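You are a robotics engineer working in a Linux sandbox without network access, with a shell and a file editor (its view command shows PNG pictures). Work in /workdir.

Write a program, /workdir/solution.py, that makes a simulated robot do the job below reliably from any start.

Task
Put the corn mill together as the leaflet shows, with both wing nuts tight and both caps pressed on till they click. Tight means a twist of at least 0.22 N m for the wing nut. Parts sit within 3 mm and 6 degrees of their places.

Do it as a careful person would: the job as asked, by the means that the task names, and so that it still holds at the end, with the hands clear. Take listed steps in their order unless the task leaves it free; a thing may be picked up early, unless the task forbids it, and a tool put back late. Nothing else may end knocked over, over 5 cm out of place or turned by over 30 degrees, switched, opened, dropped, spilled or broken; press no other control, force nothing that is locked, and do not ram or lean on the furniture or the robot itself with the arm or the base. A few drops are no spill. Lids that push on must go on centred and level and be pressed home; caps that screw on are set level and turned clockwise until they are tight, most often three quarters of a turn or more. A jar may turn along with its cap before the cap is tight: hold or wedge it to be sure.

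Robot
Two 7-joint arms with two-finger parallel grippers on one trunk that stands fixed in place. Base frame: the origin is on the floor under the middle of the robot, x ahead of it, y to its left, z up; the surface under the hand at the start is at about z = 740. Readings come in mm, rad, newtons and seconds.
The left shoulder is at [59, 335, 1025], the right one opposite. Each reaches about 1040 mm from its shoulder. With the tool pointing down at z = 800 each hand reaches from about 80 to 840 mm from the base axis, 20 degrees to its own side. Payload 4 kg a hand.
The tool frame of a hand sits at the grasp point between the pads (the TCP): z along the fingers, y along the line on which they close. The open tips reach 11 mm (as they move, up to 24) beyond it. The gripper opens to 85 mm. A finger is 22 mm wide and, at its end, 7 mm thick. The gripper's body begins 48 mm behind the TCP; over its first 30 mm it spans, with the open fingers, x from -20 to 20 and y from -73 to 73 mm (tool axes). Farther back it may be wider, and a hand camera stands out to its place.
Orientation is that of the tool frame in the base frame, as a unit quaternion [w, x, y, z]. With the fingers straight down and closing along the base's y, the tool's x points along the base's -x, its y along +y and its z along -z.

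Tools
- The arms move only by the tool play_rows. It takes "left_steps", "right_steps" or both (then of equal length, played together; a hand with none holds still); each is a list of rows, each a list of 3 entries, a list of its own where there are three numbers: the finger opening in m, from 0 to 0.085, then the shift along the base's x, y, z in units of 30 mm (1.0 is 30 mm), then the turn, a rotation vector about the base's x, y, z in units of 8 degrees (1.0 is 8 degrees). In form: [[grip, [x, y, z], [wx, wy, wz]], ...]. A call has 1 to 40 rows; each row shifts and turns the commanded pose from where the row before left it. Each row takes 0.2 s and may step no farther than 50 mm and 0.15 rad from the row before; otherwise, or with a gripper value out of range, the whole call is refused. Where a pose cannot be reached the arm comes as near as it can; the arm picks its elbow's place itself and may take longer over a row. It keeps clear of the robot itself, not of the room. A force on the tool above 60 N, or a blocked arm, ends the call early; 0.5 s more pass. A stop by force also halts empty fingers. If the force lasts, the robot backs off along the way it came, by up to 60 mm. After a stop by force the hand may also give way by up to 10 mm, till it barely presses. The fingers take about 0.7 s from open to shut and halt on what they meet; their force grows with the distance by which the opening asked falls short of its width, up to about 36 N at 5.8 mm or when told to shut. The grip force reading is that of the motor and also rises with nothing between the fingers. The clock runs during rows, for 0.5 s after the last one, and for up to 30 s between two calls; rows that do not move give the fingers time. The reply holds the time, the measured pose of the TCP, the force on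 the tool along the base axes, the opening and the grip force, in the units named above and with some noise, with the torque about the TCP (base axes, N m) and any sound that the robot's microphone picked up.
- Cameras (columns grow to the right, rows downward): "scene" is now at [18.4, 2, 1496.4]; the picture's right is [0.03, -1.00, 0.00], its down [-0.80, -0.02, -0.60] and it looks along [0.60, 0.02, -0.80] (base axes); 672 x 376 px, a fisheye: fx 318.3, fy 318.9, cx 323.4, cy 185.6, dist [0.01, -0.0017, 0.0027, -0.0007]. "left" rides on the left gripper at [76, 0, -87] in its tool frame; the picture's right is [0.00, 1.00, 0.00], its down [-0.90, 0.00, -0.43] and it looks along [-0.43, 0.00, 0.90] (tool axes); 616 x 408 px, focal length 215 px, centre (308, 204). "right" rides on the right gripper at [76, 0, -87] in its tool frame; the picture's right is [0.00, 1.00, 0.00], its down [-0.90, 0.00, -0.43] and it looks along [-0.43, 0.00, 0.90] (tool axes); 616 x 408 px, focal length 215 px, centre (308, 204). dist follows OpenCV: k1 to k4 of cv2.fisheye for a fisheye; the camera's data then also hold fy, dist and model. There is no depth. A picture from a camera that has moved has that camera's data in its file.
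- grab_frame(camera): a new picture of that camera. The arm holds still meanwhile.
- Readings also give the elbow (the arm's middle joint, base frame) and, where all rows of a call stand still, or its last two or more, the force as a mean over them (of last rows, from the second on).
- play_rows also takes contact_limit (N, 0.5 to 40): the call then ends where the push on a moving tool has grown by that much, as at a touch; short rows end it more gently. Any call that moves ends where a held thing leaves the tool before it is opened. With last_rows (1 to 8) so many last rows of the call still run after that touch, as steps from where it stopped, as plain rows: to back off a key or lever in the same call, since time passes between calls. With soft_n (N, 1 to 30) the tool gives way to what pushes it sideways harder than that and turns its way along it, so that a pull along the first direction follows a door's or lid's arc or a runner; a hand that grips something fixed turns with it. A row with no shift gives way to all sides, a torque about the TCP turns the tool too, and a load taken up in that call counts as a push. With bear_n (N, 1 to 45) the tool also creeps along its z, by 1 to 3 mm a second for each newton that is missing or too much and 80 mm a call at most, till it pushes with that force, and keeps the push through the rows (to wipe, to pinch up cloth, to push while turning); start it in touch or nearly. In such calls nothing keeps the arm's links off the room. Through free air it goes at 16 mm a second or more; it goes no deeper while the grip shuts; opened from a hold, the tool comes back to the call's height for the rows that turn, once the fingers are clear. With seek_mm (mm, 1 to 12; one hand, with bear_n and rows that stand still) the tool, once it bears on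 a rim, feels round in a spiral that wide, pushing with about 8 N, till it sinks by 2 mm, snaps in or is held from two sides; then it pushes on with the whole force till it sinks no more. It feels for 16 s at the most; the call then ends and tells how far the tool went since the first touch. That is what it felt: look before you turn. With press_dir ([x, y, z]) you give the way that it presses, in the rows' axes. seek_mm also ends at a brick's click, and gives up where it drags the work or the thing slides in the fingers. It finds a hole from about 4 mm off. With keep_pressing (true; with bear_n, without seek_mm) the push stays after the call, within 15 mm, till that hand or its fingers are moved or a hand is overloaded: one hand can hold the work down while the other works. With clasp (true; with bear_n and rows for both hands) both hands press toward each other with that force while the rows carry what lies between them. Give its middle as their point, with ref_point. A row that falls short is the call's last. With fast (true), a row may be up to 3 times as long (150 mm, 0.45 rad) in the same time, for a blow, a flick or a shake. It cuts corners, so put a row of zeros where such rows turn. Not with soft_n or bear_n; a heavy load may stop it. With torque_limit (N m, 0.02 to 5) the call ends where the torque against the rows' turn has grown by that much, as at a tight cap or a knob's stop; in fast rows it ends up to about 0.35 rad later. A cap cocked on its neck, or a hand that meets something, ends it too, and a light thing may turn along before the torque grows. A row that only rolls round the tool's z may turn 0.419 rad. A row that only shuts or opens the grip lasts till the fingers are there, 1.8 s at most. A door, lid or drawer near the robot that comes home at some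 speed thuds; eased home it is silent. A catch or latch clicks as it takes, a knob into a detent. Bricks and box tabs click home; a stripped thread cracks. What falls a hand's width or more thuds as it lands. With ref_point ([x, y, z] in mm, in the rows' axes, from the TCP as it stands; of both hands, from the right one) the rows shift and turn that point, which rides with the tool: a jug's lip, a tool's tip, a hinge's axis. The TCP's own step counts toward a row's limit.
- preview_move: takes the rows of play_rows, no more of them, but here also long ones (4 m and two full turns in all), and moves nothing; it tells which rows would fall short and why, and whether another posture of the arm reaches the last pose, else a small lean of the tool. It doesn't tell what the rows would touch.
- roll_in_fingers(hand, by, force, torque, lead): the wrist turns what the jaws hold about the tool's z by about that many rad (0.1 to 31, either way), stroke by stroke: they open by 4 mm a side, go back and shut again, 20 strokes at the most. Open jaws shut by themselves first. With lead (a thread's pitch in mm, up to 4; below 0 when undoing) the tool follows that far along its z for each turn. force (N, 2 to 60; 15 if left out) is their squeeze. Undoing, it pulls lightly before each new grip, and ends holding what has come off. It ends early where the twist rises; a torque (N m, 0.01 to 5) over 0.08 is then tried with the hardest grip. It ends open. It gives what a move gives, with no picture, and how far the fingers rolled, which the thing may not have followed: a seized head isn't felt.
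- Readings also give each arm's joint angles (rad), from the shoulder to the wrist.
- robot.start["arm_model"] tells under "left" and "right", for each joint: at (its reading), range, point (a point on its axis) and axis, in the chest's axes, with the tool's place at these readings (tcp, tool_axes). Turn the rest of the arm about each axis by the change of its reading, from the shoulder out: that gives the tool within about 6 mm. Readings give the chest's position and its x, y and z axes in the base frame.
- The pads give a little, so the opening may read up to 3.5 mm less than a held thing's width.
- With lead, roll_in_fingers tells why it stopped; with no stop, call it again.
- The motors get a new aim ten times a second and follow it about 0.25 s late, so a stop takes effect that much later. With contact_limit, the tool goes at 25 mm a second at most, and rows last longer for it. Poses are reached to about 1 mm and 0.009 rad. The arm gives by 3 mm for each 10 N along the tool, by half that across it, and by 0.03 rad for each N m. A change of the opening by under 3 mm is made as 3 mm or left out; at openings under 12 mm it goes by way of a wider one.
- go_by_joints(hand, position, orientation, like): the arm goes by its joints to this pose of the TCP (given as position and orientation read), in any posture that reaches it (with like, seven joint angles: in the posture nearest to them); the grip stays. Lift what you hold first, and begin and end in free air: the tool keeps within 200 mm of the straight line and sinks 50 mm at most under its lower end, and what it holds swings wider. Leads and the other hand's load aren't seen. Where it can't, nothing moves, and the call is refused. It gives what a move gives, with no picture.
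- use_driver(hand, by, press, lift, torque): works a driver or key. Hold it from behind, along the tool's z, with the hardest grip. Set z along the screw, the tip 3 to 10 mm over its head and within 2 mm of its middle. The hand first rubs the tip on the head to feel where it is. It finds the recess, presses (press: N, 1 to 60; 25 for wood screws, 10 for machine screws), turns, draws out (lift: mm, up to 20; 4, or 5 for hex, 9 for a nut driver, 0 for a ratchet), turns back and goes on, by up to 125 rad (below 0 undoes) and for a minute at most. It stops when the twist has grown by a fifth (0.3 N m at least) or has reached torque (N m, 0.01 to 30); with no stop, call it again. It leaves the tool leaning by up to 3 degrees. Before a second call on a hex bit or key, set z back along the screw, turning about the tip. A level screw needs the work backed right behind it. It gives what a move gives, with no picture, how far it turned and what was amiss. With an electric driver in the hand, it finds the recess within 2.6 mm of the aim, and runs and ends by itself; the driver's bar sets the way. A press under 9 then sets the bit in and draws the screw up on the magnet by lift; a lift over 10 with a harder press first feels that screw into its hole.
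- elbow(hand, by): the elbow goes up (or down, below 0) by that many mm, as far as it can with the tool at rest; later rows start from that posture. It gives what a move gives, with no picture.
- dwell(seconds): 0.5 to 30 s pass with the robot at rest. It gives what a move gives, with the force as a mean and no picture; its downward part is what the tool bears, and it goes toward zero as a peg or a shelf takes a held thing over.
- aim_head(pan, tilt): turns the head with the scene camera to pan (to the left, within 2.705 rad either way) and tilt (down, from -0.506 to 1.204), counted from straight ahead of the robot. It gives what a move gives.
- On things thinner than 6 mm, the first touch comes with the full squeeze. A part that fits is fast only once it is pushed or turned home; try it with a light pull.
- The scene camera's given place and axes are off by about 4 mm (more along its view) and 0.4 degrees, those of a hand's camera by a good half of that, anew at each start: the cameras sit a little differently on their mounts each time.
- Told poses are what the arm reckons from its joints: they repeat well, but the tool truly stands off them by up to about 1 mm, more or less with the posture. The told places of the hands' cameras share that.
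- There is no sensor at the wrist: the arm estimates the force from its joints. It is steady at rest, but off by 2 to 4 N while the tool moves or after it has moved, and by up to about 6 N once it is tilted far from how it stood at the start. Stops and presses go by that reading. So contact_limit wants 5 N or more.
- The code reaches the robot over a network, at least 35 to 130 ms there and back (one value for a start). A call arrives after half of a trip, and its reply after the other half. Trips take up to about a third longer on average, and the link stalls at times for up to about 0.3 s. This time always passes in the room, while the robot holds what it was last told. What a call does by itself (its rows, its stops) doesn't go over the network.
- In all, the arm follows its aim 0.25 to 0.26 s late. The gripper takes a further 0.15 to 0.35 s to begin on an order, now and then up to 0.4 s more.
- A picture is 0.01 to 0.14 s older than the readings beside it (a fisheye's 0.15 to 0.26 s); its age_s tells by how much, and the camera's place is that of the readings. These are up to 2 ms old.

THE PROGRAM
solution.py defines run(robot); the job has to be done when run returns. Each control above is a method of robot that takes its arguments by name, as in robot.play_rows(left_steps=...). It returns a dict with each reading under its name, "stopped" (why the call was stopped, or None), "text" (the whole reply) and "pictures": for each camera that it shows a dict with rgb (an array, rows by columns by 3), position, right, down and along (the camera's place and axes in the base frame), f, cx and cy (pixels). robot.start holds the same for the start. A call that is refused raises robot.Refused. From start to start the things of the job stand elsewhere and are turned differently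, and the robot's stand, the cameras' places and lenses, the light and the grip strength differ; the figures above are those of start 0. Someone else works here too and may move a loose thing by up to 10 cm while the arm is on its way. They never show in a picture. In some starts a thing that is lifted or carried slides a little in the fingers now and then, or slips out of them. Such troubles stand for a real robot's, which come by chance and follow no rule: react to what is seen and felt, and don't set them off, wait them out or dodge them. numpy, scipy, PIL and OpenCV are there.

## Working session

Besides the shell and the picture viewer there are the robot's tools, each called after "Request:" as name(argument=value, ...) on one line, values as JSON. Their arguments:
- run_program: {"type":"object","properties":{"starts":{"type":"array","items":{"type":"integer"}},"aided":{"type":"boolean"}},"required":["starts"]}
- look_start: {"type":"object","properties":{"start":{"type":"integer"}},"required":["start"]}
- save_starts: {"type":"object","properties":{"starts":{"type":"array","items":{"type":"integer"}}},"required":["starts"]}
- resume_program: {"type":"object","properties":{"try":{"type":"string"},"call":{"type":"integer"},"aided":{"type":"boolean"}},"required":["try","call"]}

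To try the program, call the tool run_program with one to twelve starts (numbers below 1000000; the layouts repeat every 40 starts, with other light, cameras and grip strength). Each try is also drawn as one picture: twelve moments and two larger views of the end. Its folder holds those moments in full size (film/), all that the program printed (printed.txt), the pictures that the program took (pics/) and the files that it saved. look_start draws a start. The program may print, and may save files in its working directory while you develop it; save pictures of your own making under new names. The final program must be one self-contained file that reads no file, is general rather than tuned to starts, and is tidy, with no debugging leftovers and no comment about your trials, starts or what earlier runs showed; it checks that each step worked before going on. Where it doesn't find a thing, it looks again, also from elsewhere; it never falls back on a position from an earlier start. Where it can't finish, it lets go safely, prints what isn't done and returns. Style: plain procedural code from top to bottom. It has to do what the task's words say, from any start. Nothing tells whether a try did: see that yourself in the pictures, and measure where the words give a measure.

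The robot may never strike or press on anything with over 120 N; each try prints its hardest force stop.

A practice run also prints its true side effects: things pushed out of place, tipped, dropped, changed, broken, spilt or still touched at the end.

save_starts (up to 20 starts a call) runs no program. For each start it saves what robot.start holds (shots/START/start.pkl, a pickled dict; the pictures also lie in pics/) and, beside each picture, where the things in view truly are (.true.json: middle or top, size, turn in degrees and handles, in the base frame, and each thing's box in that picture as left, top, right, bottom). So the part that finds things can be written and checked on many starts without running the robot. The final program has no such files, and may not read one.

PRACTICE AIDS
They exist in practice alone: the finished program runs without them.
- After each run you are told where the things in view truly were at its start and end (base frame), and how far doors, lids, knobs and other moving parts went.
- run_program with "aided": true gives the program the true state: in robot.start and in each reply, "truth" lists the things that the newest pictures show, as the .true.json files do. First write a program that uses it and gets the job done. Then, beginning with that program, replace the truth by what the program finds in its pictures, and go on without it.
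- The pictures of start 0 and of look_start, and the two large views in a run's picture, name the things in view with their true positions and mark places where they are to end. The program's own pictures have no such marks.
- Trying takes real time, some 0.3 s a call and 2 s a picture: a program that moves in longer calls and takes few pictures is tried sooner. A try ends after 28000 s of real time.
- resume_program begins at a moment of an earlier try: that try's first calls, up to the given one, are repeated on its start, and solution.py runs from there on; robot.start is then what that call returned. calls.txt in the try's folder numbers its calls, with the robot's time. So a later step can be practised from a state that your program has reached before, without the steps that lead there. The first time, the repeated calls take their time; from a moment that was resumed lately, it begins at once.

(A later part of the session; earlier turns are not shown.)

```bash
cd /workdir/dev; cat src/50_survey.py src/60_pick.py
```

```text
# ---------------------------------------------------------------- looking round

def known_things(job, *but):
    return [(thing['kind'], thing['pose']) for thing in job['things']
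            if thing['pose'] is not None and not any(thing is other for other in but)]


def things_of(job, kind):
    return [thing for thing in job['things'] if thing['kind'] == kind]


def look_at(job, hand, target, distance, yaws, slants=(10, 20, 30)):
    """A list with a view of target from the first easy pose, empty if there is none."""
    tools = [eye_pose(target, distance, SIDES[hand] * yaw, lean, slant)
             for yaw in yaws for slant in slants for lean in (0, -15, 15, -30, 30)
             if -30 < slant - lean - CAMERA_LEAN < 1]
    cloud = obstacles(job)
    tools = [tool for tool in tools if tool[2, 3] > MAT + 0.62 * distance and clearance(cloud, tool, 85) > 25]
    costs = [strain(job['arms'][hand], tool) + 0.05 * i for i, tool in enumerate(tools)]
    if min(costs, default=np.inf) == np.inf:
        return []
    use_hand(job, hand)
    travel(job, hand, tools[np.argmin(costs)], 85.0)
    return [photograph(job, hand)]


def facing_robot(frame):
    """Of a pose and its half turn, the one whose x points to the robot's right."""
    return frame @ pose(yaw=180 * (yaw_of(frame) > 0))


def find_base(job):
    robot = job['robot']
    views = [make_view(robot.start['pictures']['scene'])]
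    views += [make_view(robot.start['pictures'][hand], tool_now(job, hand)) for hand in SIDES]
    for pan in (0.2, -0.3, 0.6, None):
        for frame in find_parts(views, 'base', 1, (250, -450, 950, 550), []):
            return facing_robot(frame)
        if pan is not None:
            robot.aim_head(pan=pan, tilt=0.95)
            views.append(make_view(robot.grab_frame(camera='scene')['pictures']['scene']))
    raise Trouble('the base of the mill is not in sight')


def calibrate(job, hand, views, things):
    """Corrects a camera's mount, and its views, by things that they show from several sides."""
    mount, frames = fit_mount(views, [(thing['kind'], thing['pose']) for thing in things])
    job['mounts'][hand] = job['mounts'][hand] @ mount
    for view in views:
        view['camera'] = view['camera'] @ mount
    for thing, frame in zip(things, frames):
        thing['pose'] = frame
    note('mount', hand, job['mounts'][hand][:3, 3], turn_between(np.eye(4), job['mounts'][hand]), frames[0])  # DBG


def around(place, span):
    return (*(place[:2] - span), *(place[:2] + span))


def mat_region(job):
    x, y = job['base']['pose'][:2, 3]
    return x - 380, y - 560, x + 220, y + 580


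def find_missing(job, views, kind, region):
    missing = [thing for thing in things_of(job, kind) if thing['pose'] is None]
    if missing and views:
        frames = find_parts(views, kind, len(missing), region, known_things(job), job['mat'])
        for thing, frame in zip(missing, frames):
            thing['pose'] = frame
            note('found', kind, frame)  # DBG


def survey(job):
    """Finds the base, calibrates the hand cameras on it and finds the loose parts."""
    job['things'] = [{'kind': kind, 'pose': None, 'fitted': kind == 'base', 'failed yaws': []}
                     for kind, look in LOOKS.items() for _ in range(look.count)]
    job['base'] = job['things'][0]
    job['base']['pose'] = find_base(job)
    middle = job['base']['pose'][:3, 3]
    views = []
    for hand in ('right', 'left'):
        wide, close = [], []
        for x, y in ((-150, 400), (40, 400), (40, 220), (-150, 220)):
            wide += look_at(job, hand, middle + [x, y * SIDES[hand], 0], 330, range(180, 0, -30))
        for yaw in (270, 180, 90, 0):
            close += look_at(job, hand, middle - [20, 0, 0], 330, yaw + np.array([0, 20, -20, 40]), (15, 5, 25, -5))
        job['base']['pose'] = facing_robot(fit_standing(close, 'base', middle, [])[1])
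        calibrate(job, hand, wide + close, [job['base']])
        note('  base in views', np.array([match([view], 'base', job['base']['pose']) for view in wide + close]))  # DBG
        views += wide + close
    find_missing(job, views, 'bridge', mat_region(job))
    bridge = things_of(job, 'bridge')[0]
    if bridge['pose'] is None:
        seek_again(job, bridge)
    job['mat'] = facing_robot(bridge['pose']) @ inverse(pose(*HOLDERS['bridge'][0], LOOKS['bridge'].raised))
    for kind in LOOKS:
        find_missing(job, views, kind, mat_region(job))


# ---------------------------------------------------------------- picking a part

# width: between the pads; low: of the finger tips over the part's foot; rim: how far from
# the axis a wall is gripped; turn: between the ways of gripping it (0 if any will do);
# skew: how far off these ways the pads still meet its hub; swing: how far it may have to
# be turned either way till its square fits.
Hold = collections.namedtuple('Hold', 'width low rim turn skew swing', defaults=(0, 0, 0, 0))
HOLDS = {
    'pan': Hold(3.2, 12, rim=74.5),
    'bed stone': Hold(26, 25.5, swing=50),
    'bush': Hold(22, 13),
    'spindle': Hold(6.9, 113.5, turn=90),
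    'runner stone': Hold(55, 25.5, swing=14),
    'worm': Hold(22, 8),
    'hopper': Hold(4.5, 45, rim=50.5),
    'tube': Hold(18, 96),
    'bridge': Hold(32, 0, turn=180),
    'washer': Hold(16, -2, turn=180),
    'wing nut': Hold(16.8, 2, turn=180, skew=18),
    'crank': Hold(22, 5, turn=180, skew=14, swing=10),
    'black cap': Hold(20.8, 3),
    'grip': Hold(24, 20),
    'blue cap': Hold(14.4, 3),
}
LEANS = (0, 10, -10, 20, -20, 30, -30, 38, -38)

# yaw: against the part's own; side: picks a bowl's wall, or an edge of the pads; gap: on the way in.
Grasp = collections.namedtuple('Grasp', 'hand yaw lean side gap')


def grasp_pose(kind, frame, grasp):
    """The tool's pose for gripping a part that stands at frame."""
    hold, yaw, lean = HOLDS[kind], yaw_of(frame) + grasp.yaw, np.radians(grasp.lean)
    height = hold.low + 6 * np.cos(lean) + 11 * abs(np.sin(lean))
    aside = grasp.side * pose(yaw=yaw)[:3, :3] @ ([0, hold.rim, 0] if hold.rim else [6, 0, 0])
    return tool_pose(apply(frame, height * UP) + aside, yaw, grasp.lean) @ pose(z=6 - tip_reach(hold.width))


def grasps_of(job, thing):
    """All ways to grip a part, each with a cost of its own, the cheapest first."""
    hold, own = HOLDS[thing['kind']], yaw_of(thing['pose'])
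    yaws = np.arange(0, 360, hold.turn or 15) + (0 if LOOKS[thing['kind']].period else yaw_of(job['mat']) + 90 - own)
    sides = (1, -1) if hold.rim else (0,) if hold.turn or hold.swing else (0, 1, -1)
    ways = []
    for hand, yaw, skew, lean, side, margin in itertools.product(
            SIDES, yaws, {-hold.skew, 0, hold.skew}, LEANS, sides, (20, 8)):
        cost = (lean / 22) ** 2 + 0.4 * (hand != job['at work']) + 2 * abs(side) + abs(skew) / 10 + 20 / margin
        cost += 5 * sum(abs(wrap(own + yaw + skew - failed, 180)) < 40 for failed in thing['failed yaws'])
        ways.append((cost, Grasp(hand, yaw + skew, lean, side, hold.width + margin)))
    return sorted(ways)


def leaflet_cloud(job):
    """Points on the slope behind the mat where the leaflet may lean."""
    along, high = np.mgrid[-400:400:20, 0:280:20].reshape(2, -1)
    return apply(job['base']['pose'], np.c_[along, 125 + 0.55 * high, high])


def pose_cost(job, hand, tool, lift, gaps, cloud):
    """How awkward it is to come straight down to a pose from lift above it; inf if impossible."""
    arm = job['arms'][hand]
    cost = max(strain(arm, tool), strain(arm, shifted(tool, lift * UP)))
    if cost == np.inf:
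        return cost
    room = min(clearance(cloud, shifted(tool, up * UP), gap) for gap in gaps for up in (0, 25, 60))
    if room < 1.5:
        return np.inf
    return cost + 12 / room + max(0, 20 - clearance(leaflet_cloud(job), tool, max(gaps))) / 15


def seat_cost(job, hand, kind, tool, seat, lift, cloud):
    """Like pose_cost, with room to turn the part to and fro on its seat."""
    hold = HOLDS[kind]
    tools = [turned(tool, turn * UP, seat[:3, 3]) for turn in {-hold.swing, 0, hold.swing}]
    return max(pose_cost(job, hand, tool, lift, [hold.width, hold.width + 12], cloud) for tool in tools)


def above(cloud, frame, height):
    """The points of a cloud near frame and higher than that over it."""
    return cloud[(cloud[:, 2] > frame[2, 3] + height) & (length(cloud[:, :2] - frame[:2, 3]) < 260)]


def plan_grasp(job, thing, seat, key, lift):
    """The easiest grasp with which to take a part and bring it down from lift over seat."""
    kind, frame, hold = thing['kind'], thing['pose'], HOLDS[thing['kind']]
    cloud = np.vstack([obstacles(job, thing), apply(job['mat'], contour(MAT_SHAPE, 0, 3, 300)[0])])
    here, there = above(cloud, frame, max(hold.low - 1, 1)), above(cloud, seat, max(hold.low, 1))
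    if kind == 'crank':
        here = np.vstack([here, above(apply(frame, HULLS[kind]), frame, 25)])
    best, placing = (np.inf, None), {}
    for picking, grasp in grasps_of(job, thing):
        if picking >= best[0]:
            break
        picking += pose_cost(job, grasp.hand, grasp_pose(kind, frame, grasp), 60, [hold.width, grasp.gap], here)
        for spin in range(0, 360, key or 15) if picking < best[0] else []:
            final = grasp._replace(yaw=round(spin + grasp.yaw * bool(key), 1) % 360, gap=0)
            if final not in placing:
                placing[final] = seat_cost(job, grasp.hand, kind, grasp_pose(kind, seat, final), seat, lift, there)
            turn = wrap(yaw_of(seat) + final.yaw - yaw_of(frame) - grasp.yaw)
            cost = picking + placing[final] + abs(turn) / 900
            if cost < best[0]:
                best = (cost, grasp)
    note('   plan', kind, best)  # DBG
    return best[1]


def seek_again(job, thing):
    """Looks for a part that is not where it was: round that place, then all over the mat."""
    last, thing['pose'] = thing['pose'], None
    middle = job['base']['pose'][:3, 3]
    places = [middle + [x, y, 0] for y in (-380, -190, 0, 190, 380) for x in (-170, 40)]
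    if last is not None:
        places = [np.r_[last[:2, 3], MAT]] + sorted(places, key=lambda place: length(place - last[:3, 3]))
    for place in places:
        hand = 'left' if place[1] > middle[1] else 'right'
        views = []
        for yaws in ((180, 150, 210), (90, 60, 30)):
            views += look_at(job, hand, place, 290, yaws)
        find_missing(job, views, thing['kind'], around(place, 175))
        if thing['pose'] is not None:
            return
    raise Trouble(f"the {thing['kind']} is not to be found")


def sight(job, thing, views):
    """Measures a loose part anew, with two views its height too; tells if it is still there."""
    kind, known = thing['kind'], known_things(job, thing)
    levels = np.array([MAT, TABLE]) + LOOKS[kind].raised
    lifts = levels - thing['pose'][2, 3] if len(views) > 1 else [0]
    turns = (-4, 0, 4) if LOOKS[kind].period else (0,)
    score, frame = best_fit(fit_near(views, kind, shifted(thing['pose'], lift * UP), turns, known) for lift in lifts)
    if len(views) > 1:
        free = refine(views, kind, frame, standing_slack(kind, 5), known)
        note('      free', (free - frame)[:3, 3])  # DBG
        if abs((free - frame)[2, 3]) > 2.5 and free[2, 3] > TABLE - 1:
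            score, frame = best_fit([(score, frame), (likeness(views, kind, free, known), free)])
    matches = [match([view], kind, frame, known) for view in views]
    note('   sight', kind, [view['n'] for view in views], round(score, 2), np.array(matches), frame, (frame - thing['pose'])[:3, 3])  # DBG
    if score < FAIR or matches[-1] < 0.3 * matches[0]:
        return False
    thing['pose'] = frame
    return True


def side_look(job, hand, tool, gap):
    """A free pose higher up and to one side of the given one."""
    arm, cloud = job['arms'][hand], obstacles(job, job['loads'][hand])
    tools = [within_reach(arm, shifted(tool, up * UP + side * tool[:3, 1]))
             for up in (60, 100, 140, 180) for side in (75, -75)]
    costs = [strain(arm, trial) + trial[2, 3] / 30 + max(0, 25 - clearance(cloud, trial, gap)) for trial in tools]
    return tools[np.argmin(costs)]


def is_holding(job, hand, kind):
    return HOLDS[kind].width - 2.5 < gap_now(job, hand) < HOLDS[kind].width + 3


def pick(job, thing, grasp):
    """Takes a part; tells if it has it, or if that has to be tried again."""
    kind, hand = thing['kind'], grasp.hand
    use_hand(job, hand)
    hover = HEIGHTS[kind] - HOLDS[kind].low + 14 if kind != 'crank' else 45
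    views = []
    for _ in range(2):
        tool = shifted(grasp_pose(kind, thing['pose'], grasp), hover * UP)
        travel(job, hand, tool if views else side_look(job, hand, tool, grasp.gap), grasp.gap)
        views.append(photograph(job, hand))
        if not sight(job, thing, views):
            seek_again(job, thing)
            return False
    tool = grasp_pose(kind, thing['pose'], grasp)
    move(job, hand, shifted(tool, hover * UP))
    if move(job, hand, tool, 4, contact_limit=9):
        rise(job, hand, 1.5)
    if tool_now(job, hand)[2, 3] < tool[2, 3] + 4:
        set_grip(job, hand, 0.0)
    if not is_holding(job, hand, kind):
        note('   missed', kind, gap_now(job, hand), tool_now(job, hand)[:3, 3] - tool[:3, 3])  # DBG
        thing['failed yaws'].append(yaw_of(tool))
        set_grip(job, hand, grasp.gap)
        rise(job, hand, hover)
        return False
    view = photograph(job, hand)
    frame = refine([view], kind, thing['pose'], np.array(standing_slack(kind)) / 3, known_things(job, thing))
    if kind == 'spindle':
        frame = frame @ pose(yaw=wrap(yaw_of(view['tool']) - yaw_of(frame), 90))
    thing['held'], thing['taken from'] = inverse(view['tool']) @ frame, frame
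    thing['first sight'] = held_pose(thing, view)
    note('   gripped', kind, view['n'], gap_now(job, hand), 'moved', (frame - thing['pose'])[:3, 3], 'held', thing['held'][:3, 3], thing['first sight'][:3, 3], round(match([view], kind, frame), 2))  # DBG
    job['loads'][hand] = thing
    rise(job, hand, 40, 8)
    return True


def held_pose(thing, view):
    """The part's pose in the tool frame, fitted as one that may slide between the pads."""
    slack = [1.5, 0.3, 1.5, 0.3, 3, 1 if LOOKS[thing['kind']].period else 0]
    tool = view['tool']
    frame = refine([view], thing['kind'], tool @ thing['held'], slack, axes=tool @ pose(z=15))
    return inverse(tool) @ frame


def let_go(job, hand, back):
    """Opens the fingers a little and draws the hand straight up by back."""
    thing, job['loads'][hand] = job['loads'][hand], None
    set_grip(job, hand, HOLDS[thing['kind']].width + 12)
    rise(job, hand, back)


def put_back(job, hand):
    """Sets the held part down where it was taken from."""
    thing = job['loads'][hand]
    goal = thing['taken from'] @ inverse(thing['held'])
    travel(job, hand, shifted(goal, 45 * UP))
    move(job, hand, shifted(goal, -2 * UP), 3, contact_limit=9)
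    if thing['pose'][2, 3] > thing['taken from'][2, 3] + 3:
        bear(job, hand, 8, seek_mm=4)
    let_go(job, hand, 45)
    thing['pose'] = thing['taken from']
```

```bash
cd /workdir/dev; cat src/70_fit_on.py src/80_fasten.py src/90_job.py; cat t_main.py build.py
```

```text
# ---------------------------------------------------------------- fitting a part

# on: the part that guides it; x: where along that part; mouth and seat: heights over the
# base's foot at which its foot meets the guide and ends; key: between turns that fit.
Step = collections.namedtuple('Step', 'kind on x mouth seat key')
STEPS = [
    Step('pan', 'base', 0, 24, 16, 0),
    Step('bed stone', 'base', 0, 32, 24, 0),
    Step('bush', 'bed stone', 0, 62, 50, 0),
    Step('spindle', 'bush', 0, 70, 48, 90),
    Step('runner stone', 'spindle', 0, 192, 48, 90),
    Step('worm', 'spindle', 0, 192, 88, 0),
    Step('hopper', 'runner stone', 0, 86, 72, 0),
    Step('tube', 'base', -POST_X, 165, 16, 0),
    Step('tube', 'base', POST_X, 165, 16, 0),
    Step('bridge', 'base', 0, 165, 138, 180),
    Step('bush', 'spindle', 0, 192, 136, 0),
    Step('washer', 'base', -POST_X, 165, 148.5, 0),
    Step('washer', 'base', POST_X, 165, 148.5, 0),
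    Step('wing nut', 'base', -POST_X, 165, 157.2, 0),
    Step('wing nut', 'base', POST_X, 165, 157.2, 0),
    Step('crank', 'spindle', 0, 192, 160, 360),
    Step('black cap', 'spindle', 0, 192, 182, 0),
    Step('grip', 'crank', PIN_X, 236, 182, 0),
    Step('blue cap', 'crank', PIN_X, 236, 226, 0),
]


def fitted_things(job, *kinds):
    return [thing for thing in job['things'] if thing['fitted'] and thing['kind'] in kinds]


def guide_of(job, step):
    return min(fitted_things(job, step.on), key=lambda thing: thing['pose'][2, 3])


def seat_pose(job, step, height):
    """The upright pose on the guide's axis at a height over the base's foot."""
    guide, base = guide_of(job, step)['pose'] @ pose(step.x), job['base']['pose']
    x, y, _ = apply(guide, (base[2, 3] + height - guide[2, 3]) * UP)
    turn = wrap(yaw_of(guide) - yaw_of(base), 90) if step.on == 'spindle' else 0
    return pose(x, y, base[2, 3] + height, yaw_of(base) + turn)


def hover_height(job, step, thing):
    """The height over the base's foot at which the part is clear of all that is under it."""
    cloud = apply(inverse(seat_pose(job, step, 0)), obstacles(job, thing))
    outline = cv2.convexHull(np.float32(HULLS[step.kind][:, :2]))
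    cloud = cloud[(cloud[:, 2] > step.mouth) & (length(cloud[:, :2]) < RADII[step.kind] + 6)]
    under = [z for x, y, z in cloud if cv2.pointPolygonTest(outline, (x, y), True) > -6]
    return max([step.mouth, *under]) + 20


def measure_group(job, things, views, slack, followers=()):
    """Fits things that move as one, the first of them setting the axes, and moves followers along."""
    (kind, frame), *riders = [(thing['kind'], thing['pose']) for thing in things]
    fitted = refine(views, kind, frame, slack, known_things(job, *things), frame, riders=riders)
    note('   measured', kind, views[-1]['n'], apply(fitted, [PIN_X * (kind == 'crank'), 0, HEIGHTS[kind]]) - apply(frame, [PIN_X * (kind == 'crank'), 0, HEIGHTS[kind]]), fitted if kind == 'base' else inverse(job['base']['pose']) @ fitted, round(match(views, kind, fitted, known_things(job, *things)), 2))  # DBG
    for thing in followers or things:
        thing['pose'] = fitted @ inverse(frame) @ thing['pose']


def measure_mill(job, step, views):
    """Measures the mill, then the part of it that guides the next one."""
    guide, mill = guide_of(job, step), fitted_things(job, *LOOKS)
    measure_group(job, fitted_things(job, 'base', 'bridge'), views, [1, 1, 0, 0, 0, 0.3], mill)
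    if step.on == 'crank':
        arm = fitted_things(job, 'crank', 'grip')
        frame = search(views, 'crank', guide['pose'], 0, 1, np.arange(-20, 21, 2), known_things(job, *arm))
        for thing in arm[::-1]:
            thing['pose'] = frame @ inverse(guide['pose']) @ thing['pose']
        measure_group(job, arm, views, [0.5, 0.5, 0.3, 0.7, 0.5, 3])
    elif step.on == 'spindle':
        lean = 0.3 if fitted_things(job, 'washer') else 1
        measure_group(job, [guide], views, [0.1, 0.1, 0, lean, lean, 3])
    elif step.on != 'base':
        measure_group(job, [guide], views, [0.7, 0.7, 0, 0, 0, 0])
    elif step.x:
        post = guide['pose'] @ pose(step.x)
        frame = refine(views, 'post', post, [0.5, 0.5, 0, 0, 0, 0], known_things(job, guide), reaches=(2, 1.5, 1.5))
        note('   post', (frame - post)[:2, 3], round(match(views, 'post', frame, known_things(job, guide)), 2))  # DBG
        for thing in mill:
            thing['pose'] = frame @ inverse(post) @ thing['pose']


def follow_load(job, hand, view):
    """Checks that the part is still in the fingers, and how it sits there now."""
    thing = job['loads'][hand]
    if not is_holding(job, hand, thing['kind']):
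        job['loads'][hand] = None
        raise Trouble(f"the {thing['kind']} slipped out of the fingers")
    now = held_pose(thing, view)
    slide = length(apply(now, HULLS[thing['kind']]) - apply(thing['first sight'], HULLS[thing['kind']])).max()
    note('   load', view['n'], 'slide', round(slide, 2), (now - thing['first sight'])[:3, 3], turn_between(thing['first sight'], now), round(match([view], thing['kind'], view['tool'] @ now), 2))  # DBG
    if slide > 2.2:
        thing['held'] = now @ inverse(thing['first sight']) @ thing['held']
        thing['first sight'] = now
    thing['pose'] = view['tool'] @ thing['held']


def load_pose(job, hand):
    return tool_now(job, hand) @ job['loads'][hand]['held']


def load_height(job, hand):
    return load_pose(job, hand)[2, 3] - job['base']['pose'][2, 3]


def bring_over(job, hand, step):
    """Brings the part over its place; returns its turn against the seat's own."""
    thing = job['loads'][hand]
    hover = hover_height(job, step, thing)
    seat = seat_pose(job, step, step.seat)
    cloud = above(obstacles(job, thing), seat, max(HOLDS[step.kind].low, 1))
    costs = {}
    for spin in range(0, 360, step.key or 5):
        tool = seat @ pose(yaw=spin) @ inverse(thing['held'])
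        costs[spin] = seat_cost(job, hand, step.kind, tool, seat, hover - step.seat, cloud)
        costs[spin] += abs(wrap(yaw_of(tool) - yaw_of(tool_now(job, hand)))) / 900
    spin = min(costs, key=costs.get)
    if costs[spin] == np.inf:
        raise Trouble(f'the {step.kind} sits badly in the fingers')
    tools, views = [seat_pose(job, step, hover) @ pose(yaw=spin) @ inverse(thing['held'])], []
    if step.on == 'crank':
        tools.insert(0, side_look(job, hand, tools[0], 30))
    for tool in tools:
        if not travel(job, hand, tool):
            raise Trouble('the hand did not get over the mill')
        views.append(photograph(job, hand))
    follow_load(job, hand, views[-1])
    measure_mill(job, step, views)
    return spin


def lower(job, hand, step, spin, aside=(0, 0, 0)):
    """Lowers the part along its guide till it bears on something."""
    for _ in range(4):
        height = load_height(job, hand)
        goal = seat_pose(job, step, step.seat - 5) @ pose(yaw=spin) @ inverse(job['loads'][hand]['held'])
        stopped = move(job, hand, shifted(goal, aside), 3, contact_limit=9)
        note('   lower', step.seat, '->', round(load_height(job, hand), 1), (tool_now(job, hand) - goal)[:2, 3])  # DBG
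        if not stopped or is_down(job, hand, step) or load_height(job, hand) > height - 1.5:
            return


def is_down(job, hand, step):
    return load_height(job, hand) < step.seat + 3


def peck(job, hand, step, spin):
    """Tries places round the aim, lifting between them, so that the crank is not dragged along."""
    for radius, angle in [(1.2, angle) for angle in range(0, 360, 90)] + [(2.2, angle) for angle in range(22, 360, 45)]:
        aside = radius * pose(yaw=angle)[:3, 0]
        rise(job, hand, 4)
        tool = seat_pose(job, step, step.mouth + 4) @ pose(yaw=spin) @ inverse(job['loads'][hand]['held'])
        move(job, hand, shifted(tool, aside))
        lower(job, hand, step, spin, aside)
        if is_down(job, hand, step):
            return


def twist(job, hand, swing):
    """Turns the held part to and fro under a light push till its square drops in."""
    height = load_height(job, hand)
    start = yaw_of(job['aims'][hand])
    for end in (swing, -swing, 0):
        aim, middle = job['aims'][hand], load_pose(job, hand)[:3, 3]
        turn = wrap(start + end - yaw_of(aim))
        path = [turned(aim, part * UP, middle) for part in np.linspace(0, turn, min(int(abs(turn) / 2) + 2, 41))]
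        bear(job, hand, 8, rows_along(path, job['grip'][hand]), torque_limit=0.15)
        if load_height(job, hand) < height - 4:
            return


def slide_on(job, hand, step):
    """Threads the held part on its guide and takes it down to its seat."""
    spin = bring_over(job, hand, step)
    held = job['loads'][hand]['held']
    move(job, hand, seat_pose(job, step, load_height(job, hand) - 14) @ pose(yaw=spin) @ inverse(held))
    for _ in range(4):
        lower(job, hand, step, spin)
        photograph(job, hand)  # DBG
        if not is_down(job, hand, step) and step.kind == 'blue cap':
            peck(job, hand, step, spin)
        if not is_down(job, hand, step) and HOLDS[step.kind].swing:
            twist(job, hand, HOLDS[step.kind].swing)
        if not is_down(job, hand, step):
            bear(job, hand, 10, seek_mm=4)
            note('   sought', round(load_height(job, hand), 1), (load_pose(job, hand) - seat_pose(job, step, load_height(job, hand)))[:2, 3])  # DBG
        if is_down(job, hand, step):
            return
    raise Trouble(f'the {step.kind} does not go down')


def leave_on_seat(job, hand, step):
    """Lets the part go and sees that it is home."""
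    thing = job['loads'][hand]
    frame = pose(*seat_pose(job, step, step.seat)[:3, 3], yaw_of(thing['pose']))
    if step.on == 'crank':
        frame[:3, :3] = guide_of(job, step)['pose'][:3, :3]
    if step.kind == 'bridge' or step.kind == 'bush' and step.on == 'spindle':
        frame = job['base']['pose'] @ pose(z=step.seat)
    let_go(job, hand, 25)
    thing['pose'], thing['fitted'] = frame, True
    views = [photograph(job, hand)]
    measure_mill(job, step, views)
    if step.kind != 'bridge':
        lean = 1.0 * (step.kind == 'spindle')
        measure_group(job, [thing], views, [0.7, 0.7, 0, lean, lean, 2 * bool(LOOKS[step.kind].period)])


# ---------------------------------------------------------------- nuts and caps

CAPS = ('black cap', 'blue cap')
NUT_HOME = 149.6
FORK_GAP, WING_GAP = 19.5, 44.0
STROKE = 194.0


def easiest_slant(job, point):
    """The hand and the least outward lean, as a rotation vector, that can roll over point."""
    for lean, hand in itertools.product(range(0, 22, 2), sorted(SIDES, key=lambda hand: hand != job['at work'])):
        arm = job['arms'][hand]
        outward = unit((point - arm['shoulder']) * [1, 1, 0])
        slant = lean * np.cross(outward, UP)
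        yaw = np.degrees(np.arctan2(outward[1], outward[0])) + 180
        if strain(arm, turned(tool_pose(point + 25 * UP, yaw), slant, point)) < 1.5:
            return hand, slant, yaw
    raise Trouble('no hand reaches over the mill')


def roll(job, hand, by, sink=0.0, **options):
    """Rolls the tool round its own axis, clockwise from above if by is over 0."""
    start = job['aims'][hand]
    shares = np.linspace(0, 1, int(abs(by) / 6.6) + 2)
    path = [shifted(start @ pose(yaw=by * share), -sink * share * UP) for share in shares]
    return play(job, hand, rows_along(path, job['grip'][hand]), **options)


def twist_reading(job, hand):
    play(job, hand, still_rows(job['grip'][hand], 3))
    return job['reply'][hand + '_torque'][2]


def tighten(job, hand):
    """Tells the twist that the nut has borne: the torque in the grip less that out of it."""
    set_grip(job, hand, FORK_GAP + 10)
    free = twist_reading(job, hand)
    set_grip(job, hand, 0.0)
    for _ in range(8):
        loaded = twist_reading(job, hand)
        note('      twist', round(loaded - free, 2), gap_now(job, hand))  # DBG
        if loaded - free > 0.36:
            break
        roll(job, hand, 1.5)
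    else:
        loaded = twist_reading(job, hand)
    set_grip(job, hand, FORK_GAP + 10)
    return loaded - twist_reading(job, hand)


def measure_nut(job, hand, nut):
    """Measures a nut's turn and height on its post; tells its height over the base's foot."""
    views, others = [photograph(job, hand)], known_things(job, nut)
    frame = search(views, 'wing nut', nut['pose'], 0, 1, range(-90, 90, 6), others)
    frame = refine(views, 'wing nut', frame, [0.3, 0.3, 1, 0, 0, 5], others, reaches=(3, 2, 1.5, 1.5))
    nut['pose'] = pose(*nut['pose'][:2, 3], frame[2, 3], yaw_of(frame))
    note('   nut', views[0]['n'], frame, round(match(views, 'wing nut', frame, others), 2))  # DBG
    return nut['pose'][2, 3] - job['base']['pose'][2, 3]


def screw_down(job, nut):
    """Drives a nut by its wings, half a turn at a time, with the fingers as a loose fork."""
    hand, slant, middle = easiest_slant(job, apply(nut['pose'], 13 * UP))
    use_hand(job, hand)
    yaw = middle + wrap(yaw_of(nut['pose']) - middle, 180)
    fork = tool_pose(apply(nut['pose'], (27 + 0.35 * length(slant)) * UP), yaw)
    fork = turned(fork, slant, apply(nut['pose'], 13 * UP))
    travel(job, hand, shifted(fork, 22 * UP), WING_GAP)
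    move(job, hand, fork, 4, contact_limit=9)
    left = yaw - middle + STROKE / 2
    for _ in range(30):
        set_grip(job, hand, FORK_GAP)
        before, height = job['aims'][hand], nut['pose'][2, 3]
        if roll(job, hand, left, torque_limit=0.38):
            twist = tighten(job, hand)
            note('   TWIST', twist)  # DBG
            if twist > 0.28:
                set_grip(job, hand, WING_GAP)
                home = measure_nut(job, hand, nut) < NUT_HOME + 2.5
                rise(job, hand, 35)
                if home:
                    return
                raise Trouble('a wing nut binds before it is down')
            left -= (-turn_between(before, job['aims'][hand])[2] + 20) % 360 - 20
            if left > 3:
                continue
        else:
            left = 0
        set_grip(job, hand, WING_GAP)
        roll(job, hand, -STROKE)
        left += STROKE
        measure_nut(job, hand, nut)
        move(job, hand, shifted(job['aims'][hand], (nut['pose'][2, 3] - height) * UP))
    rise(job, hand, 35)
    raise Trouble('a wing nut does not get tight')


def clicks(job):
    """How many catches have been heard to take, less those heard to let go."""
    return sum(sound in ('snap', 'click') for sound in job['sounds']) - job['sounds'].count('pop')


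def press_cap(job, cap, most=45):
    """Presses on a cap with the shut fingers, harder and harder till it clicks; tells the force."""
    top = apply(cap['pose'], (HEIGHTS[cap['kind']] + 2) * UP)
    hand, slant, yaw = easiest_slant(job, top)
    use_hand(job, hand)
    yaw += np.clip(wrap(yaw_of(job['aims'][hand]) - yaw), -90, 90)
    tool = turned(tool_pose(top + tip_reach(0) * UP, yaw), slant, top)
    travel(job, hand, shifted(tool, 12 * UP))
    set_grip(job, hand, 0.0)
    heard = len(job['sounds'])
    move(job, hand, shifted(tool, -6 * UP), 2, contact_limit=8)
    for force in range(10, most + 1, 5):
        bear(job, hand, force, still_rows(0, 6))
        note('   pressed', force, (tool_now(job, hand) - tool)[:3, 3])  # DBG
        if {'snap', 'click'} & set(job['sounds'][heard:]):
            break
    rise(job, hand, 25, 3)
    photograph(job, hand)  # DBG
    return force


def snap_on(job, cap):
    """Presses a cap home; a push on the crank's pin may lever the cap on its hub loose again."""
    caps = fitted_things(job, *CAPS)
    cap['force'] = press_cap(job, cap, 15 if clicks(job) >= len(caps) else 45)
    for other in caps:
        if other is not cap and 'pop' in job['sounds']:
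            press_cap(job, other, min(other['force'] + 5, 45))
    if clicks(job) < len(caps):
        raise Trouble(f"the {cap['kind']} does not click")


# ---------------------------------------------------------------- the job

def fetch(job, step):
    """Picks up a loose part for the step; tells with which hand."""
    loose = [thing for thing in things_of(job, step.kind) if not thing['fitted']]
    thing = min(loose, key=lambda thing: thing['pose'] is None)
    for _ in range(4):
        if thing['pose'] is None:
            seek_again(job, thing)
        lift = hover_height(job, step, thing) - step.seat
        grasp = plan_grasp(job, thing, seat_pose(job, step, step.seat), step.key, lift)
        if grasp is None:
            raise Trouble(f'no hand can bring the {step.kind} to its place')
        if pick(job, thing, grasp):
            return grasp.hand
    raise Trouble(f'the {step.kind} could not be picked up')


def empty_hands(job):
    for hand in SIDES:
        if job['loads'][hand]:
            rise(job, hand, max(250 - load_height(job, hand), 5))
            put_back(job, hand)


def place_part(job, step):
    """Brings the step's part to its seat, with new tries after a mishap."""
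    for tries_left in (2, 1, 0):
        try:
            hand = fetch(job, step)
            thing = job['loads'][hand]
            checkpoint(job, step)  # DBG
            slide_on(job, hand, step)
            leave_on_seat(job, hand, step)
            return hand, thing
        except Trouble as trouble:
            print(f'{step.kind}: {trouble}')
            note('TROUBLE', trouble)  # DBG
            photograph(job, job['at work'])  # DBG
            if not tries_left:
                raise
            empty_hands(job)


def do_step(job, step):
    checkpoint(job, step)  # DBG
    if step.kind == CAPS[0]:
        job['sounds'] = []
    hand, thing = place_part(job, step)
    if step.kind == 'wing nut':
        screw_down(job, thing)
    elif step.kind in CAPS:
        snap_on(job, thing)
    else:
        rise(job, hand, max(hover_height(job, step, thing) - step.seat - 25, 10), 25)
def run(robot):
    import traceback, base64
    robot = spy(robot); job = new_job(robot); first = 0
    try:
        if STATE:
            state, first, DBG['calls'], DBG['n'] = pickle.loads(base64.b64decode(STATE)); job.update(state)
            job.setdefault('mat', pose(504, 4, 750, -96))
            for t in job['things']: t.setdefault('failed yaws', [])
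        else:
            survey(job)
        for step in STEPS[first:LAST + 1]:
            do_step(job, step)
        if LAST + 1 < len(STEPS): checkpoint(job, STEPS[LAST + 1])
        else:
            look_at(job, 'right', job['base']['pose'][:3, 3] + 170 * UP, 230, (180, 150), (55, 50, 45, 40))
            print('END')
    except Exception:
        note(traceback.format_exc()); print(traceback.format_exc()[-100:])
# build.py final | build.py [last=N] [from=RUN:TAG] [extra.py ...]
import sys,glob,base64,pickle
src=''.join(open(f).read() for f in sorted(glob.glob('/workdir/dev/src/*.py')))
opt=dict(a.split('=') for a in sys.argv[1:] if '=' in a);extra=[a for a in sys.argv[1:] if a.endswith('.py')] or ['/workdir/dev/t_main.py']
if sys.argv[1:]==['final']:
    src=''.join(l for l in src.splitlines(True) if not l.rstrip().endswith('# DBG'))
else:
    state=None
    if 'from' in opt:
        r,t=opt['from'].split(':');d=glob.glob(f'/workdir/runs/{r}')[0];raw=open(f'{d}/ck{t}.pkl','rb').read();state=base64.b64encode(raw);print('resume',d.split('/')[-1],'call',pickle.loads(raw)[2])
    src+=open('/workdir/dev/dbg.py').read()+f'\n\nSTATE={state!r}\nLAST={opt.get("last",99)}\n'+''.join('\n\n'+open(f).read() for f in extra)
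compile(src,'s','exec');open('/workdir/solution.py','w').write(src);print(src.count('\n'),'lines')
```

```bash
cd /workdir/dev; cat dbg.py; cat lg st; cat kin.py; cat ed.py; ls /tmp/ed.py; cat core.py vw.py zc.py; ls ../runs; ls ../runs/021_start4 | head -50
```

```text
np.set_printoptions(precision=2, suppress=True, linewidth=200, legacy='1.25')
DBG = {'n': 0, 'calls': 0, 'last': {}, 't': 0}
KNOWN = ('t:', 'left_', 'right_', 'chest', 'head pan', 'left joints', 'right joints', 'stops so far')


def note(*a):
    def f(x):
        if isinstance(x, np.ndarray) and x.shape == (4, 4):
            return '<%.1f %.1f %.1f yaw %.1f tilt %.1f>' % (*x[:3, 3], yaw_of(x), tilt_of(x))
        if isinstance(x, (float, np.floating)):
            return '%.4g' % x
        if isinstance(x, tuple):
            return '(' + ' '.join(map(f, x)) + ')'
        return ' '.join(str(x).split()) if isinstance(x, np.ndarray) else str(x)
    with open('log.txt', 'a') as o:
        o.write(' '.join(map(f, a)) + '\n')


def spy(robot):
    class Spy:
        start = robot.start
        Refused = robot.Refused
        def __getattr__(self, name):
            def call(**k):
                r = getattr(robot, name)(**k)
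                DBG['calls'] += 1
                DBG['last'] = r
                DBG['t'] = r.get('t', DBG['t'])
                return r
            return call
    return Spy()


def trace(job, hand, options):
    r = job['reply']
    extra = [l for l in r['text'].split('\n') if l and not l.startswith(KNOWN)]
    if options or extra or r['stopped']:
        note('    #%d' % DBG['calls'], r['t'], hand[0], ' '.join('%s=%s' % (k[:4], v) for k, v in options.items() if k not in ('press_dir', 'ref_point')), np.array(r[hand + '_position']), 'yaw %.1f' % yaw_of(tool_now(job, hand)), 'F', np.array(r[hand + '_force']), 'Tz', r[hand + '_torque'][2], 'gap', r[hand + '_finger_gap'], '|', ' / '.join(extra)[:300])


def keep(job, hand, picture, view):
    DBG['n'] += 1
    view['n'] = DBG['n']
    p = dict(picture, rgb=cv2.imencode('.png', picture['rgb'])[1])
    pickle.dump(dict(picture=p, hand=hand, tool=view['tool'], gap=view['gap'], mount=job['mounts'].get(hand, np.eye(4)), truth=DBG['last'].get('truth'), call=DBG['calls'],
                     things=[dict(t) for t in job['things']]), open('v%03d.pkl' % DBG['n'], 'wb'))


def checkpoint(job, step):
    i = STEPS.index(step)
    tag = '%d%s' % (i, 'h' if any(job['loads'].values()) else '')
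    note('== step', tag, step.kind, 'call', DBG['calls'], 't', DBG['t'])
    pickle.dump(({k: v for k, v in job.items() if k not in ('robot', 'reply')}, i, DBG['calls'], DBG['n']), open('ck%s.pkl' % tag, 'wb'))
#!/bin/bash
# lg [run] : short log
d=${1:-$(ls -d /workdir/runs/* | tail -1)}; [ -d "$d" ] || d=$(ls -d /workdir/runs/*$1 | tail -1)
grep -v -E "^   try|^found" $d/log.txt | sed -E 's/; the commanded pose.*//; s/stopped in row ([0-9]+) \((left|right) hand\)/STOP\1/; s/the force on the tool changed by as much as was asked/force/; s/the (left|right) tool went since the first touch/went/; s/ tilt 0.0//; s/ yaw -?0.0>/>/' | grep -v -E "cont=[0-9]+ .*\| $" | cut -c1-230
#!/bin/bash
# st RUN STEP [lines] : log of one step
/workdir/dev/lg $1 | awk -v s=$2 '/^== step/{on=($3==s||$3==s"h")} on' | head -${3:-30} | cut -c1-${W:-150}
import sys;sys.path.insert(0,'/workdir/dev')
from lib0 import *
from scipy.optimize import least_squares
d=pickle.load(open('/workdir/shots/1/start.pkl','rb'));AM=d['arm_model']
def fk(h,q):
    m=AM[h];R=np.eye(3);t=np.zeros(3);J=[]
    for a,p,ax,qi in zip(m['at'],m['point'],m['axis'],q):
        p=np.array(p);J.append(R@p+t+[0,0,1024.7]);Ri=Rot.from_rotvec(np.array(ax)*(qi-a)).as_matrix();t=t+R@(p-Ri@p);R=R@Ri
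    return R@m['tcp']+t+[0,0,1024.7],R@np.array(m['tool_axes']).T,J
def ik(h,p,R,q0):
    rg=np.array(AM[h]['range'])
    def f(q):
        a,b,_=fk(h,q);return np.r_[a-p,300*Rot.from_matrix(b@R.T).as_rotvec(),(q-q0)*.3]
    r=least_squares(f,np.clip(q0,rg[:,0]+.01,rg[:,1]-.01),bounds=(rg[:,0],rg[:,1]));return r.x,np.linalg.norm(r.fun[:6])
if __name__=='__main__':
    for h,s in (('right',-1),('left',1)):
        q=np.array(AM[h]['at'])
        for t in np.linspace(0,1,6):
            R=Rot.from_rotvec(Rot.from_matrix(down(-s*60,-100)@DOWN.T).as_rotvec()*t).as_matrix()@DOWN
            q,e=ik(h,np.array([520,s*(300-260*t),1120]),R,q);print(h,q.round(2),round(e,1),fk(h,q)[2][3].round(),fk(h,q)[2][5].round())
def sub(f,a,b,n=1):
    p='/workdir/dev/'+(f if '.' in f else __import__('glob').glob(f'src/{f}*',root_dir='/workdir/dev')[0]);s=open(p).read()
    assert s.count(a)>=1,(f,a[:60]);assert n==0 or s.count(a)==n,(f,a[:60],s.count(a));open(p,'w').write(s.replace(a,b))
def fn(name,new):
    import glob,re
    for p in glob.glob('/workdir/dev/src/*.py'):
        s=open(p).read();m=re.search(r'^def %s\(.*?(?=^\n\n\S|\Z)'%name,s,re.S|re.M)
        if m:
            new=new.strip('\n')
            open(p,'w').write(s[:m.start()]+new+'\n'+s[m.end():] if new else s[:m.start()-2]+s[m.end():]);return
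    raise KeyError(name)
/tmp/ed.py
import glob,os,sys,pickle,time
for f in sorted(glob.glob('/workdir/dev/src/*.py')): exec(compile(open(f).read(),f,'exec'))
np.set_printoptions(precision=2,suppress=True,linewidth=160)
NAMES={'corn mill base':'base','masa pan':'pan','furrowed bed stone':'bed stone','bronze bush':'bush','steel spindle':'spindle','runner stone':'runner stone','feed worm':'worm','corn hopper':'hopper','spacer tube':'tube','bridge bar':'bridge','washer':'washer','crank arm':'crank','wooden crank grip':'grip','wing nut':'wing nut','black spindle cap':'black cap','blue grip cap':'blue cap'}
def true_things(ts):
    out={}
    for t in ts:
        k=NAMES.get(t['name'],t['name']);f=pose(*t['centre'][:2],t['foot_top_z'][0],t['yaw'])
        if k=='crank': f=f@pose(-(HULLS[k][:,0].max()+HULLS[k][:,0].min())/2)
        out.setdefault((k,tuple(t['centre'])),(k,f))
    return list(out.values())
def ld(f): return pickle.load(open(f,'rb'))
def crop(view,kind,frame,others=(),size=260,draw=True,label=None,pad=1.25,g=.6):
    px=project(view,apply(frame,HULLS[kind]));c=(px.max(0)+px.min(0))/2;w=min(600,max((px.max(0)-px.min(0)).max()*pad,40));s=size/w
    M=np.array([[-s,0,size/2+s*c[0]],[0,-s,size/2+s*c[1]]])
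    im=cv2.warpAffine(np.float32(view['rgb'])/16,M,(size,size),flags=cv2.INTER_CUBIC);im=(np.clip(im/max(60,np.percentile(im,99.5)),0,1)**g*255).astype(np.uint8)[:,:,::-1].copy()
    if draw:
        for u in edge_pixels(view,visible_edges(view,kind,frame,others),frame)[0]@M[:,:2].T+M[:,2]: cv2.circle(im,tuple((u*8).round().astype(int)),7,(255,255,0),-1,cv2.LINE_AA,3)
    cv2.putText(im,label or kind,(3,12),0,.42,(0,255,255),1);return im
def sheet(ims,cols=6,out='/tmp/m.png'):
    ims=list(ims)
    while len(ims)%cols: ims.append(ims[0]*0)
    cv2.imwrite(out,np.vstack([np.hstack(ims[i:i+cols]) for i in range(0,len(ims),cols)]))
def lv(d,n,mount=None):
    r=ld(f'{d}/v{n:03d}.pkl');p=dict(r['picture'],rgb=cv2.imdecode(r['picture']['rgb'],1))
    v=make_view(p,r['tool'],r['gap'],r['mount'] if mount is None else mount);v.update(n=n,hand=r['hand'],truth=r['truth'],things=r['things'],call=r['call']);return v
def rundir(s): return sorted(glob.glob(f'/workdir/runs/*_start{s}'))[-1]
import json
def start_truth(s): return true_things(sum([json.load(open(f))['things'] for f in glob.glob(f'/workdir/shots/{s}/pics/*.true.json')],[]))
def start_views(s):
    d=ld(f'/workdir/shots/{s}/start.pkl');return [make_view(d['pictures']['scene'])]+[make_view(d['pictures'][h],tool_now({'reply':d},h)) for h in SIDES]
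L=[]
def note(*a): L.append(a)
# vw.py RUN n[:kind][:i] ...  (full picture with overlays, or a crop round a kind)
from core import *
d=sorted(glob.glob('/workdir/runs/*'+sys.argv[1]))[-1];ims=[]
for a in sys.argv[2:]:
    n,*k=a.split(':');v=lv(d,int(n))
    try: T=lv(d,int(n)+1)['things'] if a.endswith('+') else v['things']
    except Exception: T=v['things']
    T=[dict(t) for t in T if t['pose'] is not None]
    for t in T:
        if 'held' in t and not t['fitted'] and v['gap']<HOLDS[t['kind']].width+4: t['pose']=v['tool']@t['held']
    T=[(t['kind'],t['pose']) for t in T]
    if k and k[0]:
        t=min([t for t in T if t[0].startswith(k[0].rstrip('+'))],key=lambda t:length(t[1][:3,3]-v['tool'][:3,3]));o=[x for x in T if x is not t]
        ims+=[crop(v,*t,o,size=204,draw=dr,pad=1.8,label=n) for dr in (0,1)]
    else:
        im=(np.clip(v['rgb']/np.percentile(v['rgb'],99.5),0,1)**.7*255).astype(np.uint8)[:,:,::-1].copy()
        for t in T if k else []:
            for u in edge_pixels(v,visible_edges(v,*t,[x for x in T if x is not t]),t[1])[0][::2]: cv2.circle(im,tuple((u*8).round().astype(int)),3,(255,255,0),-1,cv2.LINE_AA,3)
        cv2.putText(im,n,(3,14),0,.5,(0,255,255),1);ims.append(im[:340])
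sheet(ims,min(len(ims),2 if ims[0].shape[1]>300 else 6))
# zc.py RUN n ...  : the region between the fingers
from core import *
d=sorted(glob.glob('/workdir/runs/*'+sys.argv[1]))[-1];ims=[];w=int(os.environ.get('W',60))
for n in sys.argv[2:]:
    im=lv(d,int(n))['rgb'][240-w:240+w,308-w:308+w].astype(np.float32);im=cv2.resize(im,(300,300),interpolation=cv2.INTER_CUBIC)[::-1,::-1]
    im=(np.clip(im/np.percentile(im,99.5),0,1)**.6*255).astype(np.uint8)[:,:,::-1].copy();cv2.putText(im,n,(3,14),0,.5,(0,255,255),1);ims.append(im)
sheet(ims,min(len(ims),4))
003_start1
004_start1
005_start1
006_start1
007_start19
007_start4
007_start6
007_start8
008_start1
009_start1
010_start1
011_start1
012_start1
013_start1
014_start1
015_start1
016_start1
017_start1
018_start1
019_start0
019_start10
019_start12
019_start13
019_start19
019_start2
019_start3
019_start4
019_start5
019_start7
019_start8
019_start9
020_start10
020_start6
021_start0
021_start13
021_start19
021_start2
021_start3
021_start4
021_start5
021_start7
021_start8
021_start9
calls.txt
ck0.pkl
ck0h.pkl
ck1.pkl
ck1h.pkl
ck2.pkl
ck2h.pkl
ck3.pkl
ck3h.pkl
ck4.pkl
ck4h.pkl
ck5.pkl
ck5h.pkl
ck6.pkl
ck6h.pkl
ck7.pkl
ck7h.pkl
ck8.pkl
ck8h.pkl
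ck9.pkl
ck9h.pkl
film
film.png
log.txt
pics
printed.txt
solution.py
v001.pkl
v002.pkl
v003.pkl
v004.pkl
v005.pkl
v006.pkl
v007.pkl
v008.pkl
v009.pkl
v010.pkl
v011.pkl
v012.pkl
v013.pkl
v014.pkl
v015.pkl
v016.pkl
v017.pkl
v018.pkl
v019.pkl
v020.pkl
v021.pkl
v022.pkl
v023.pkl
```

```bash
cd /workdir/runs; for s in 0 2 3 4 8 9 13 19 5 7; do echo == $s; grep -h -E "travel short|TROUBLE|missed|^Trouble|Error" 021_start$s/log.txt | cut -c1-220; done
```

```text
== 0
TROUBLE the runner stone slipped out of the fingers
   missed washer 0 [ 0.34 -1.28 2.99]
   missed washer 0 [0.99 0.62 2.89]
   missed washer 0 [1.39 0.28 2.79]
   missed washer 0 [0.81 0.23 2.19]
TROUBLE the washer could not be picked up
   missed washer 36.8 [-0.09 0.02 5.49]
   missed washer 9.2 [ 1.23 -12.5 2.97]
   missed washer 8.8 [ 2.01 -11.38 3.15]
   missed washer 9.2 [ 1.85 -11.84 2.86]
TROUBLE the washer could not be picked up
   missed washer 9.2 [ 1.81 -12.76 3.16]
   missed washer 9.2 [ 1.38 -13.57 2.92]
   missed washer 8.8 [ 1.55 -11.67 2.79]
   missed washer 9.2 [ 1.78 -14.32 3.22]
TROUBLE the washer could not be picked up
== 2
TROUBLE the runner stone slipped out of the fingers
TROUBLE the hand did not get over the mill
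TROUBLE the hand did not get over the mill
TROUBLE the hand did not get over the mill
== 3
TROUBLE the hand did not get over the mill
TROUBLE the hand did not get over the mill
TROUBLE no hand can bring the wing nut to its place
TROUBLE no hand can bring the wing nut to its place
TROUBLE no hand can bring the wing nut to its place
== 4
TROUBLE the hand did not get over the mill
TROUBLE the worm does not go down
   missed hopper 24 [ 98.1 -139.4 169.37]
   missed hopper 24 [13.04 -7.86 48.62]
TROUBLE the hopper does not go down
TROUBLE the bridge does not go down
TROUBLE the bridge does not go down
TROUBLE the bridge does not go down
== 8
   missed wing nut 36.7 [-0.06 0.32 8.43]
   missed wing nut 36.7 [-0.01 -0.39 8.63]
   missed wing nut 36.7 [-0.5 -0.11 8.63]
   missed wing nut 36.7 [-0.1 -0.1 8.43]
TROUBLE the wing nut could not be picked up
   missed wing nut 36.7 [-0.14 -0.14 8.63]
   missed wing nut 36.7 [-0.28 -0.74 8.73]
   missed wing nut 36.7 [ 0.22 -0.33 8.73]
   missed wing nut 36.7 [0.18 0.06 8.53]
TROUBLE the wing nut could not be picked up
   missed wing nut 36.7 [0.15 0.08 8.53]
   missed wing nut 36.7 [-0.39 0.1 7.83]
   missed wing nut 36.7 [ 0.93 -0.63 9.03]
   missed wing nut 36.7 [0. 0.1 8.63]
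TROUBLE the wing nut could not be picked up
== 9
TROUBLE the bed stone does not go down
TROUBLE the worm does not go down
TROUBLE the worm does not go down
TROUBLE the worm does not go down
== 13
TROUBLE the worm sits badly in the fingers
   missed worm 30.4 [ 0.59 -6.21 0.11]
TROUBLE the worm does not go down
== 19
TROUBLE the spindle could not be picked up
TROUBLE the spindle does not go down
TROUBLE no hand can bring the spindle to its place
== 5
== 7
TROUBLE the bush slipped out of the fingers
   missed blue cap 34.4 [-0.54 -0.33 10.71]
```

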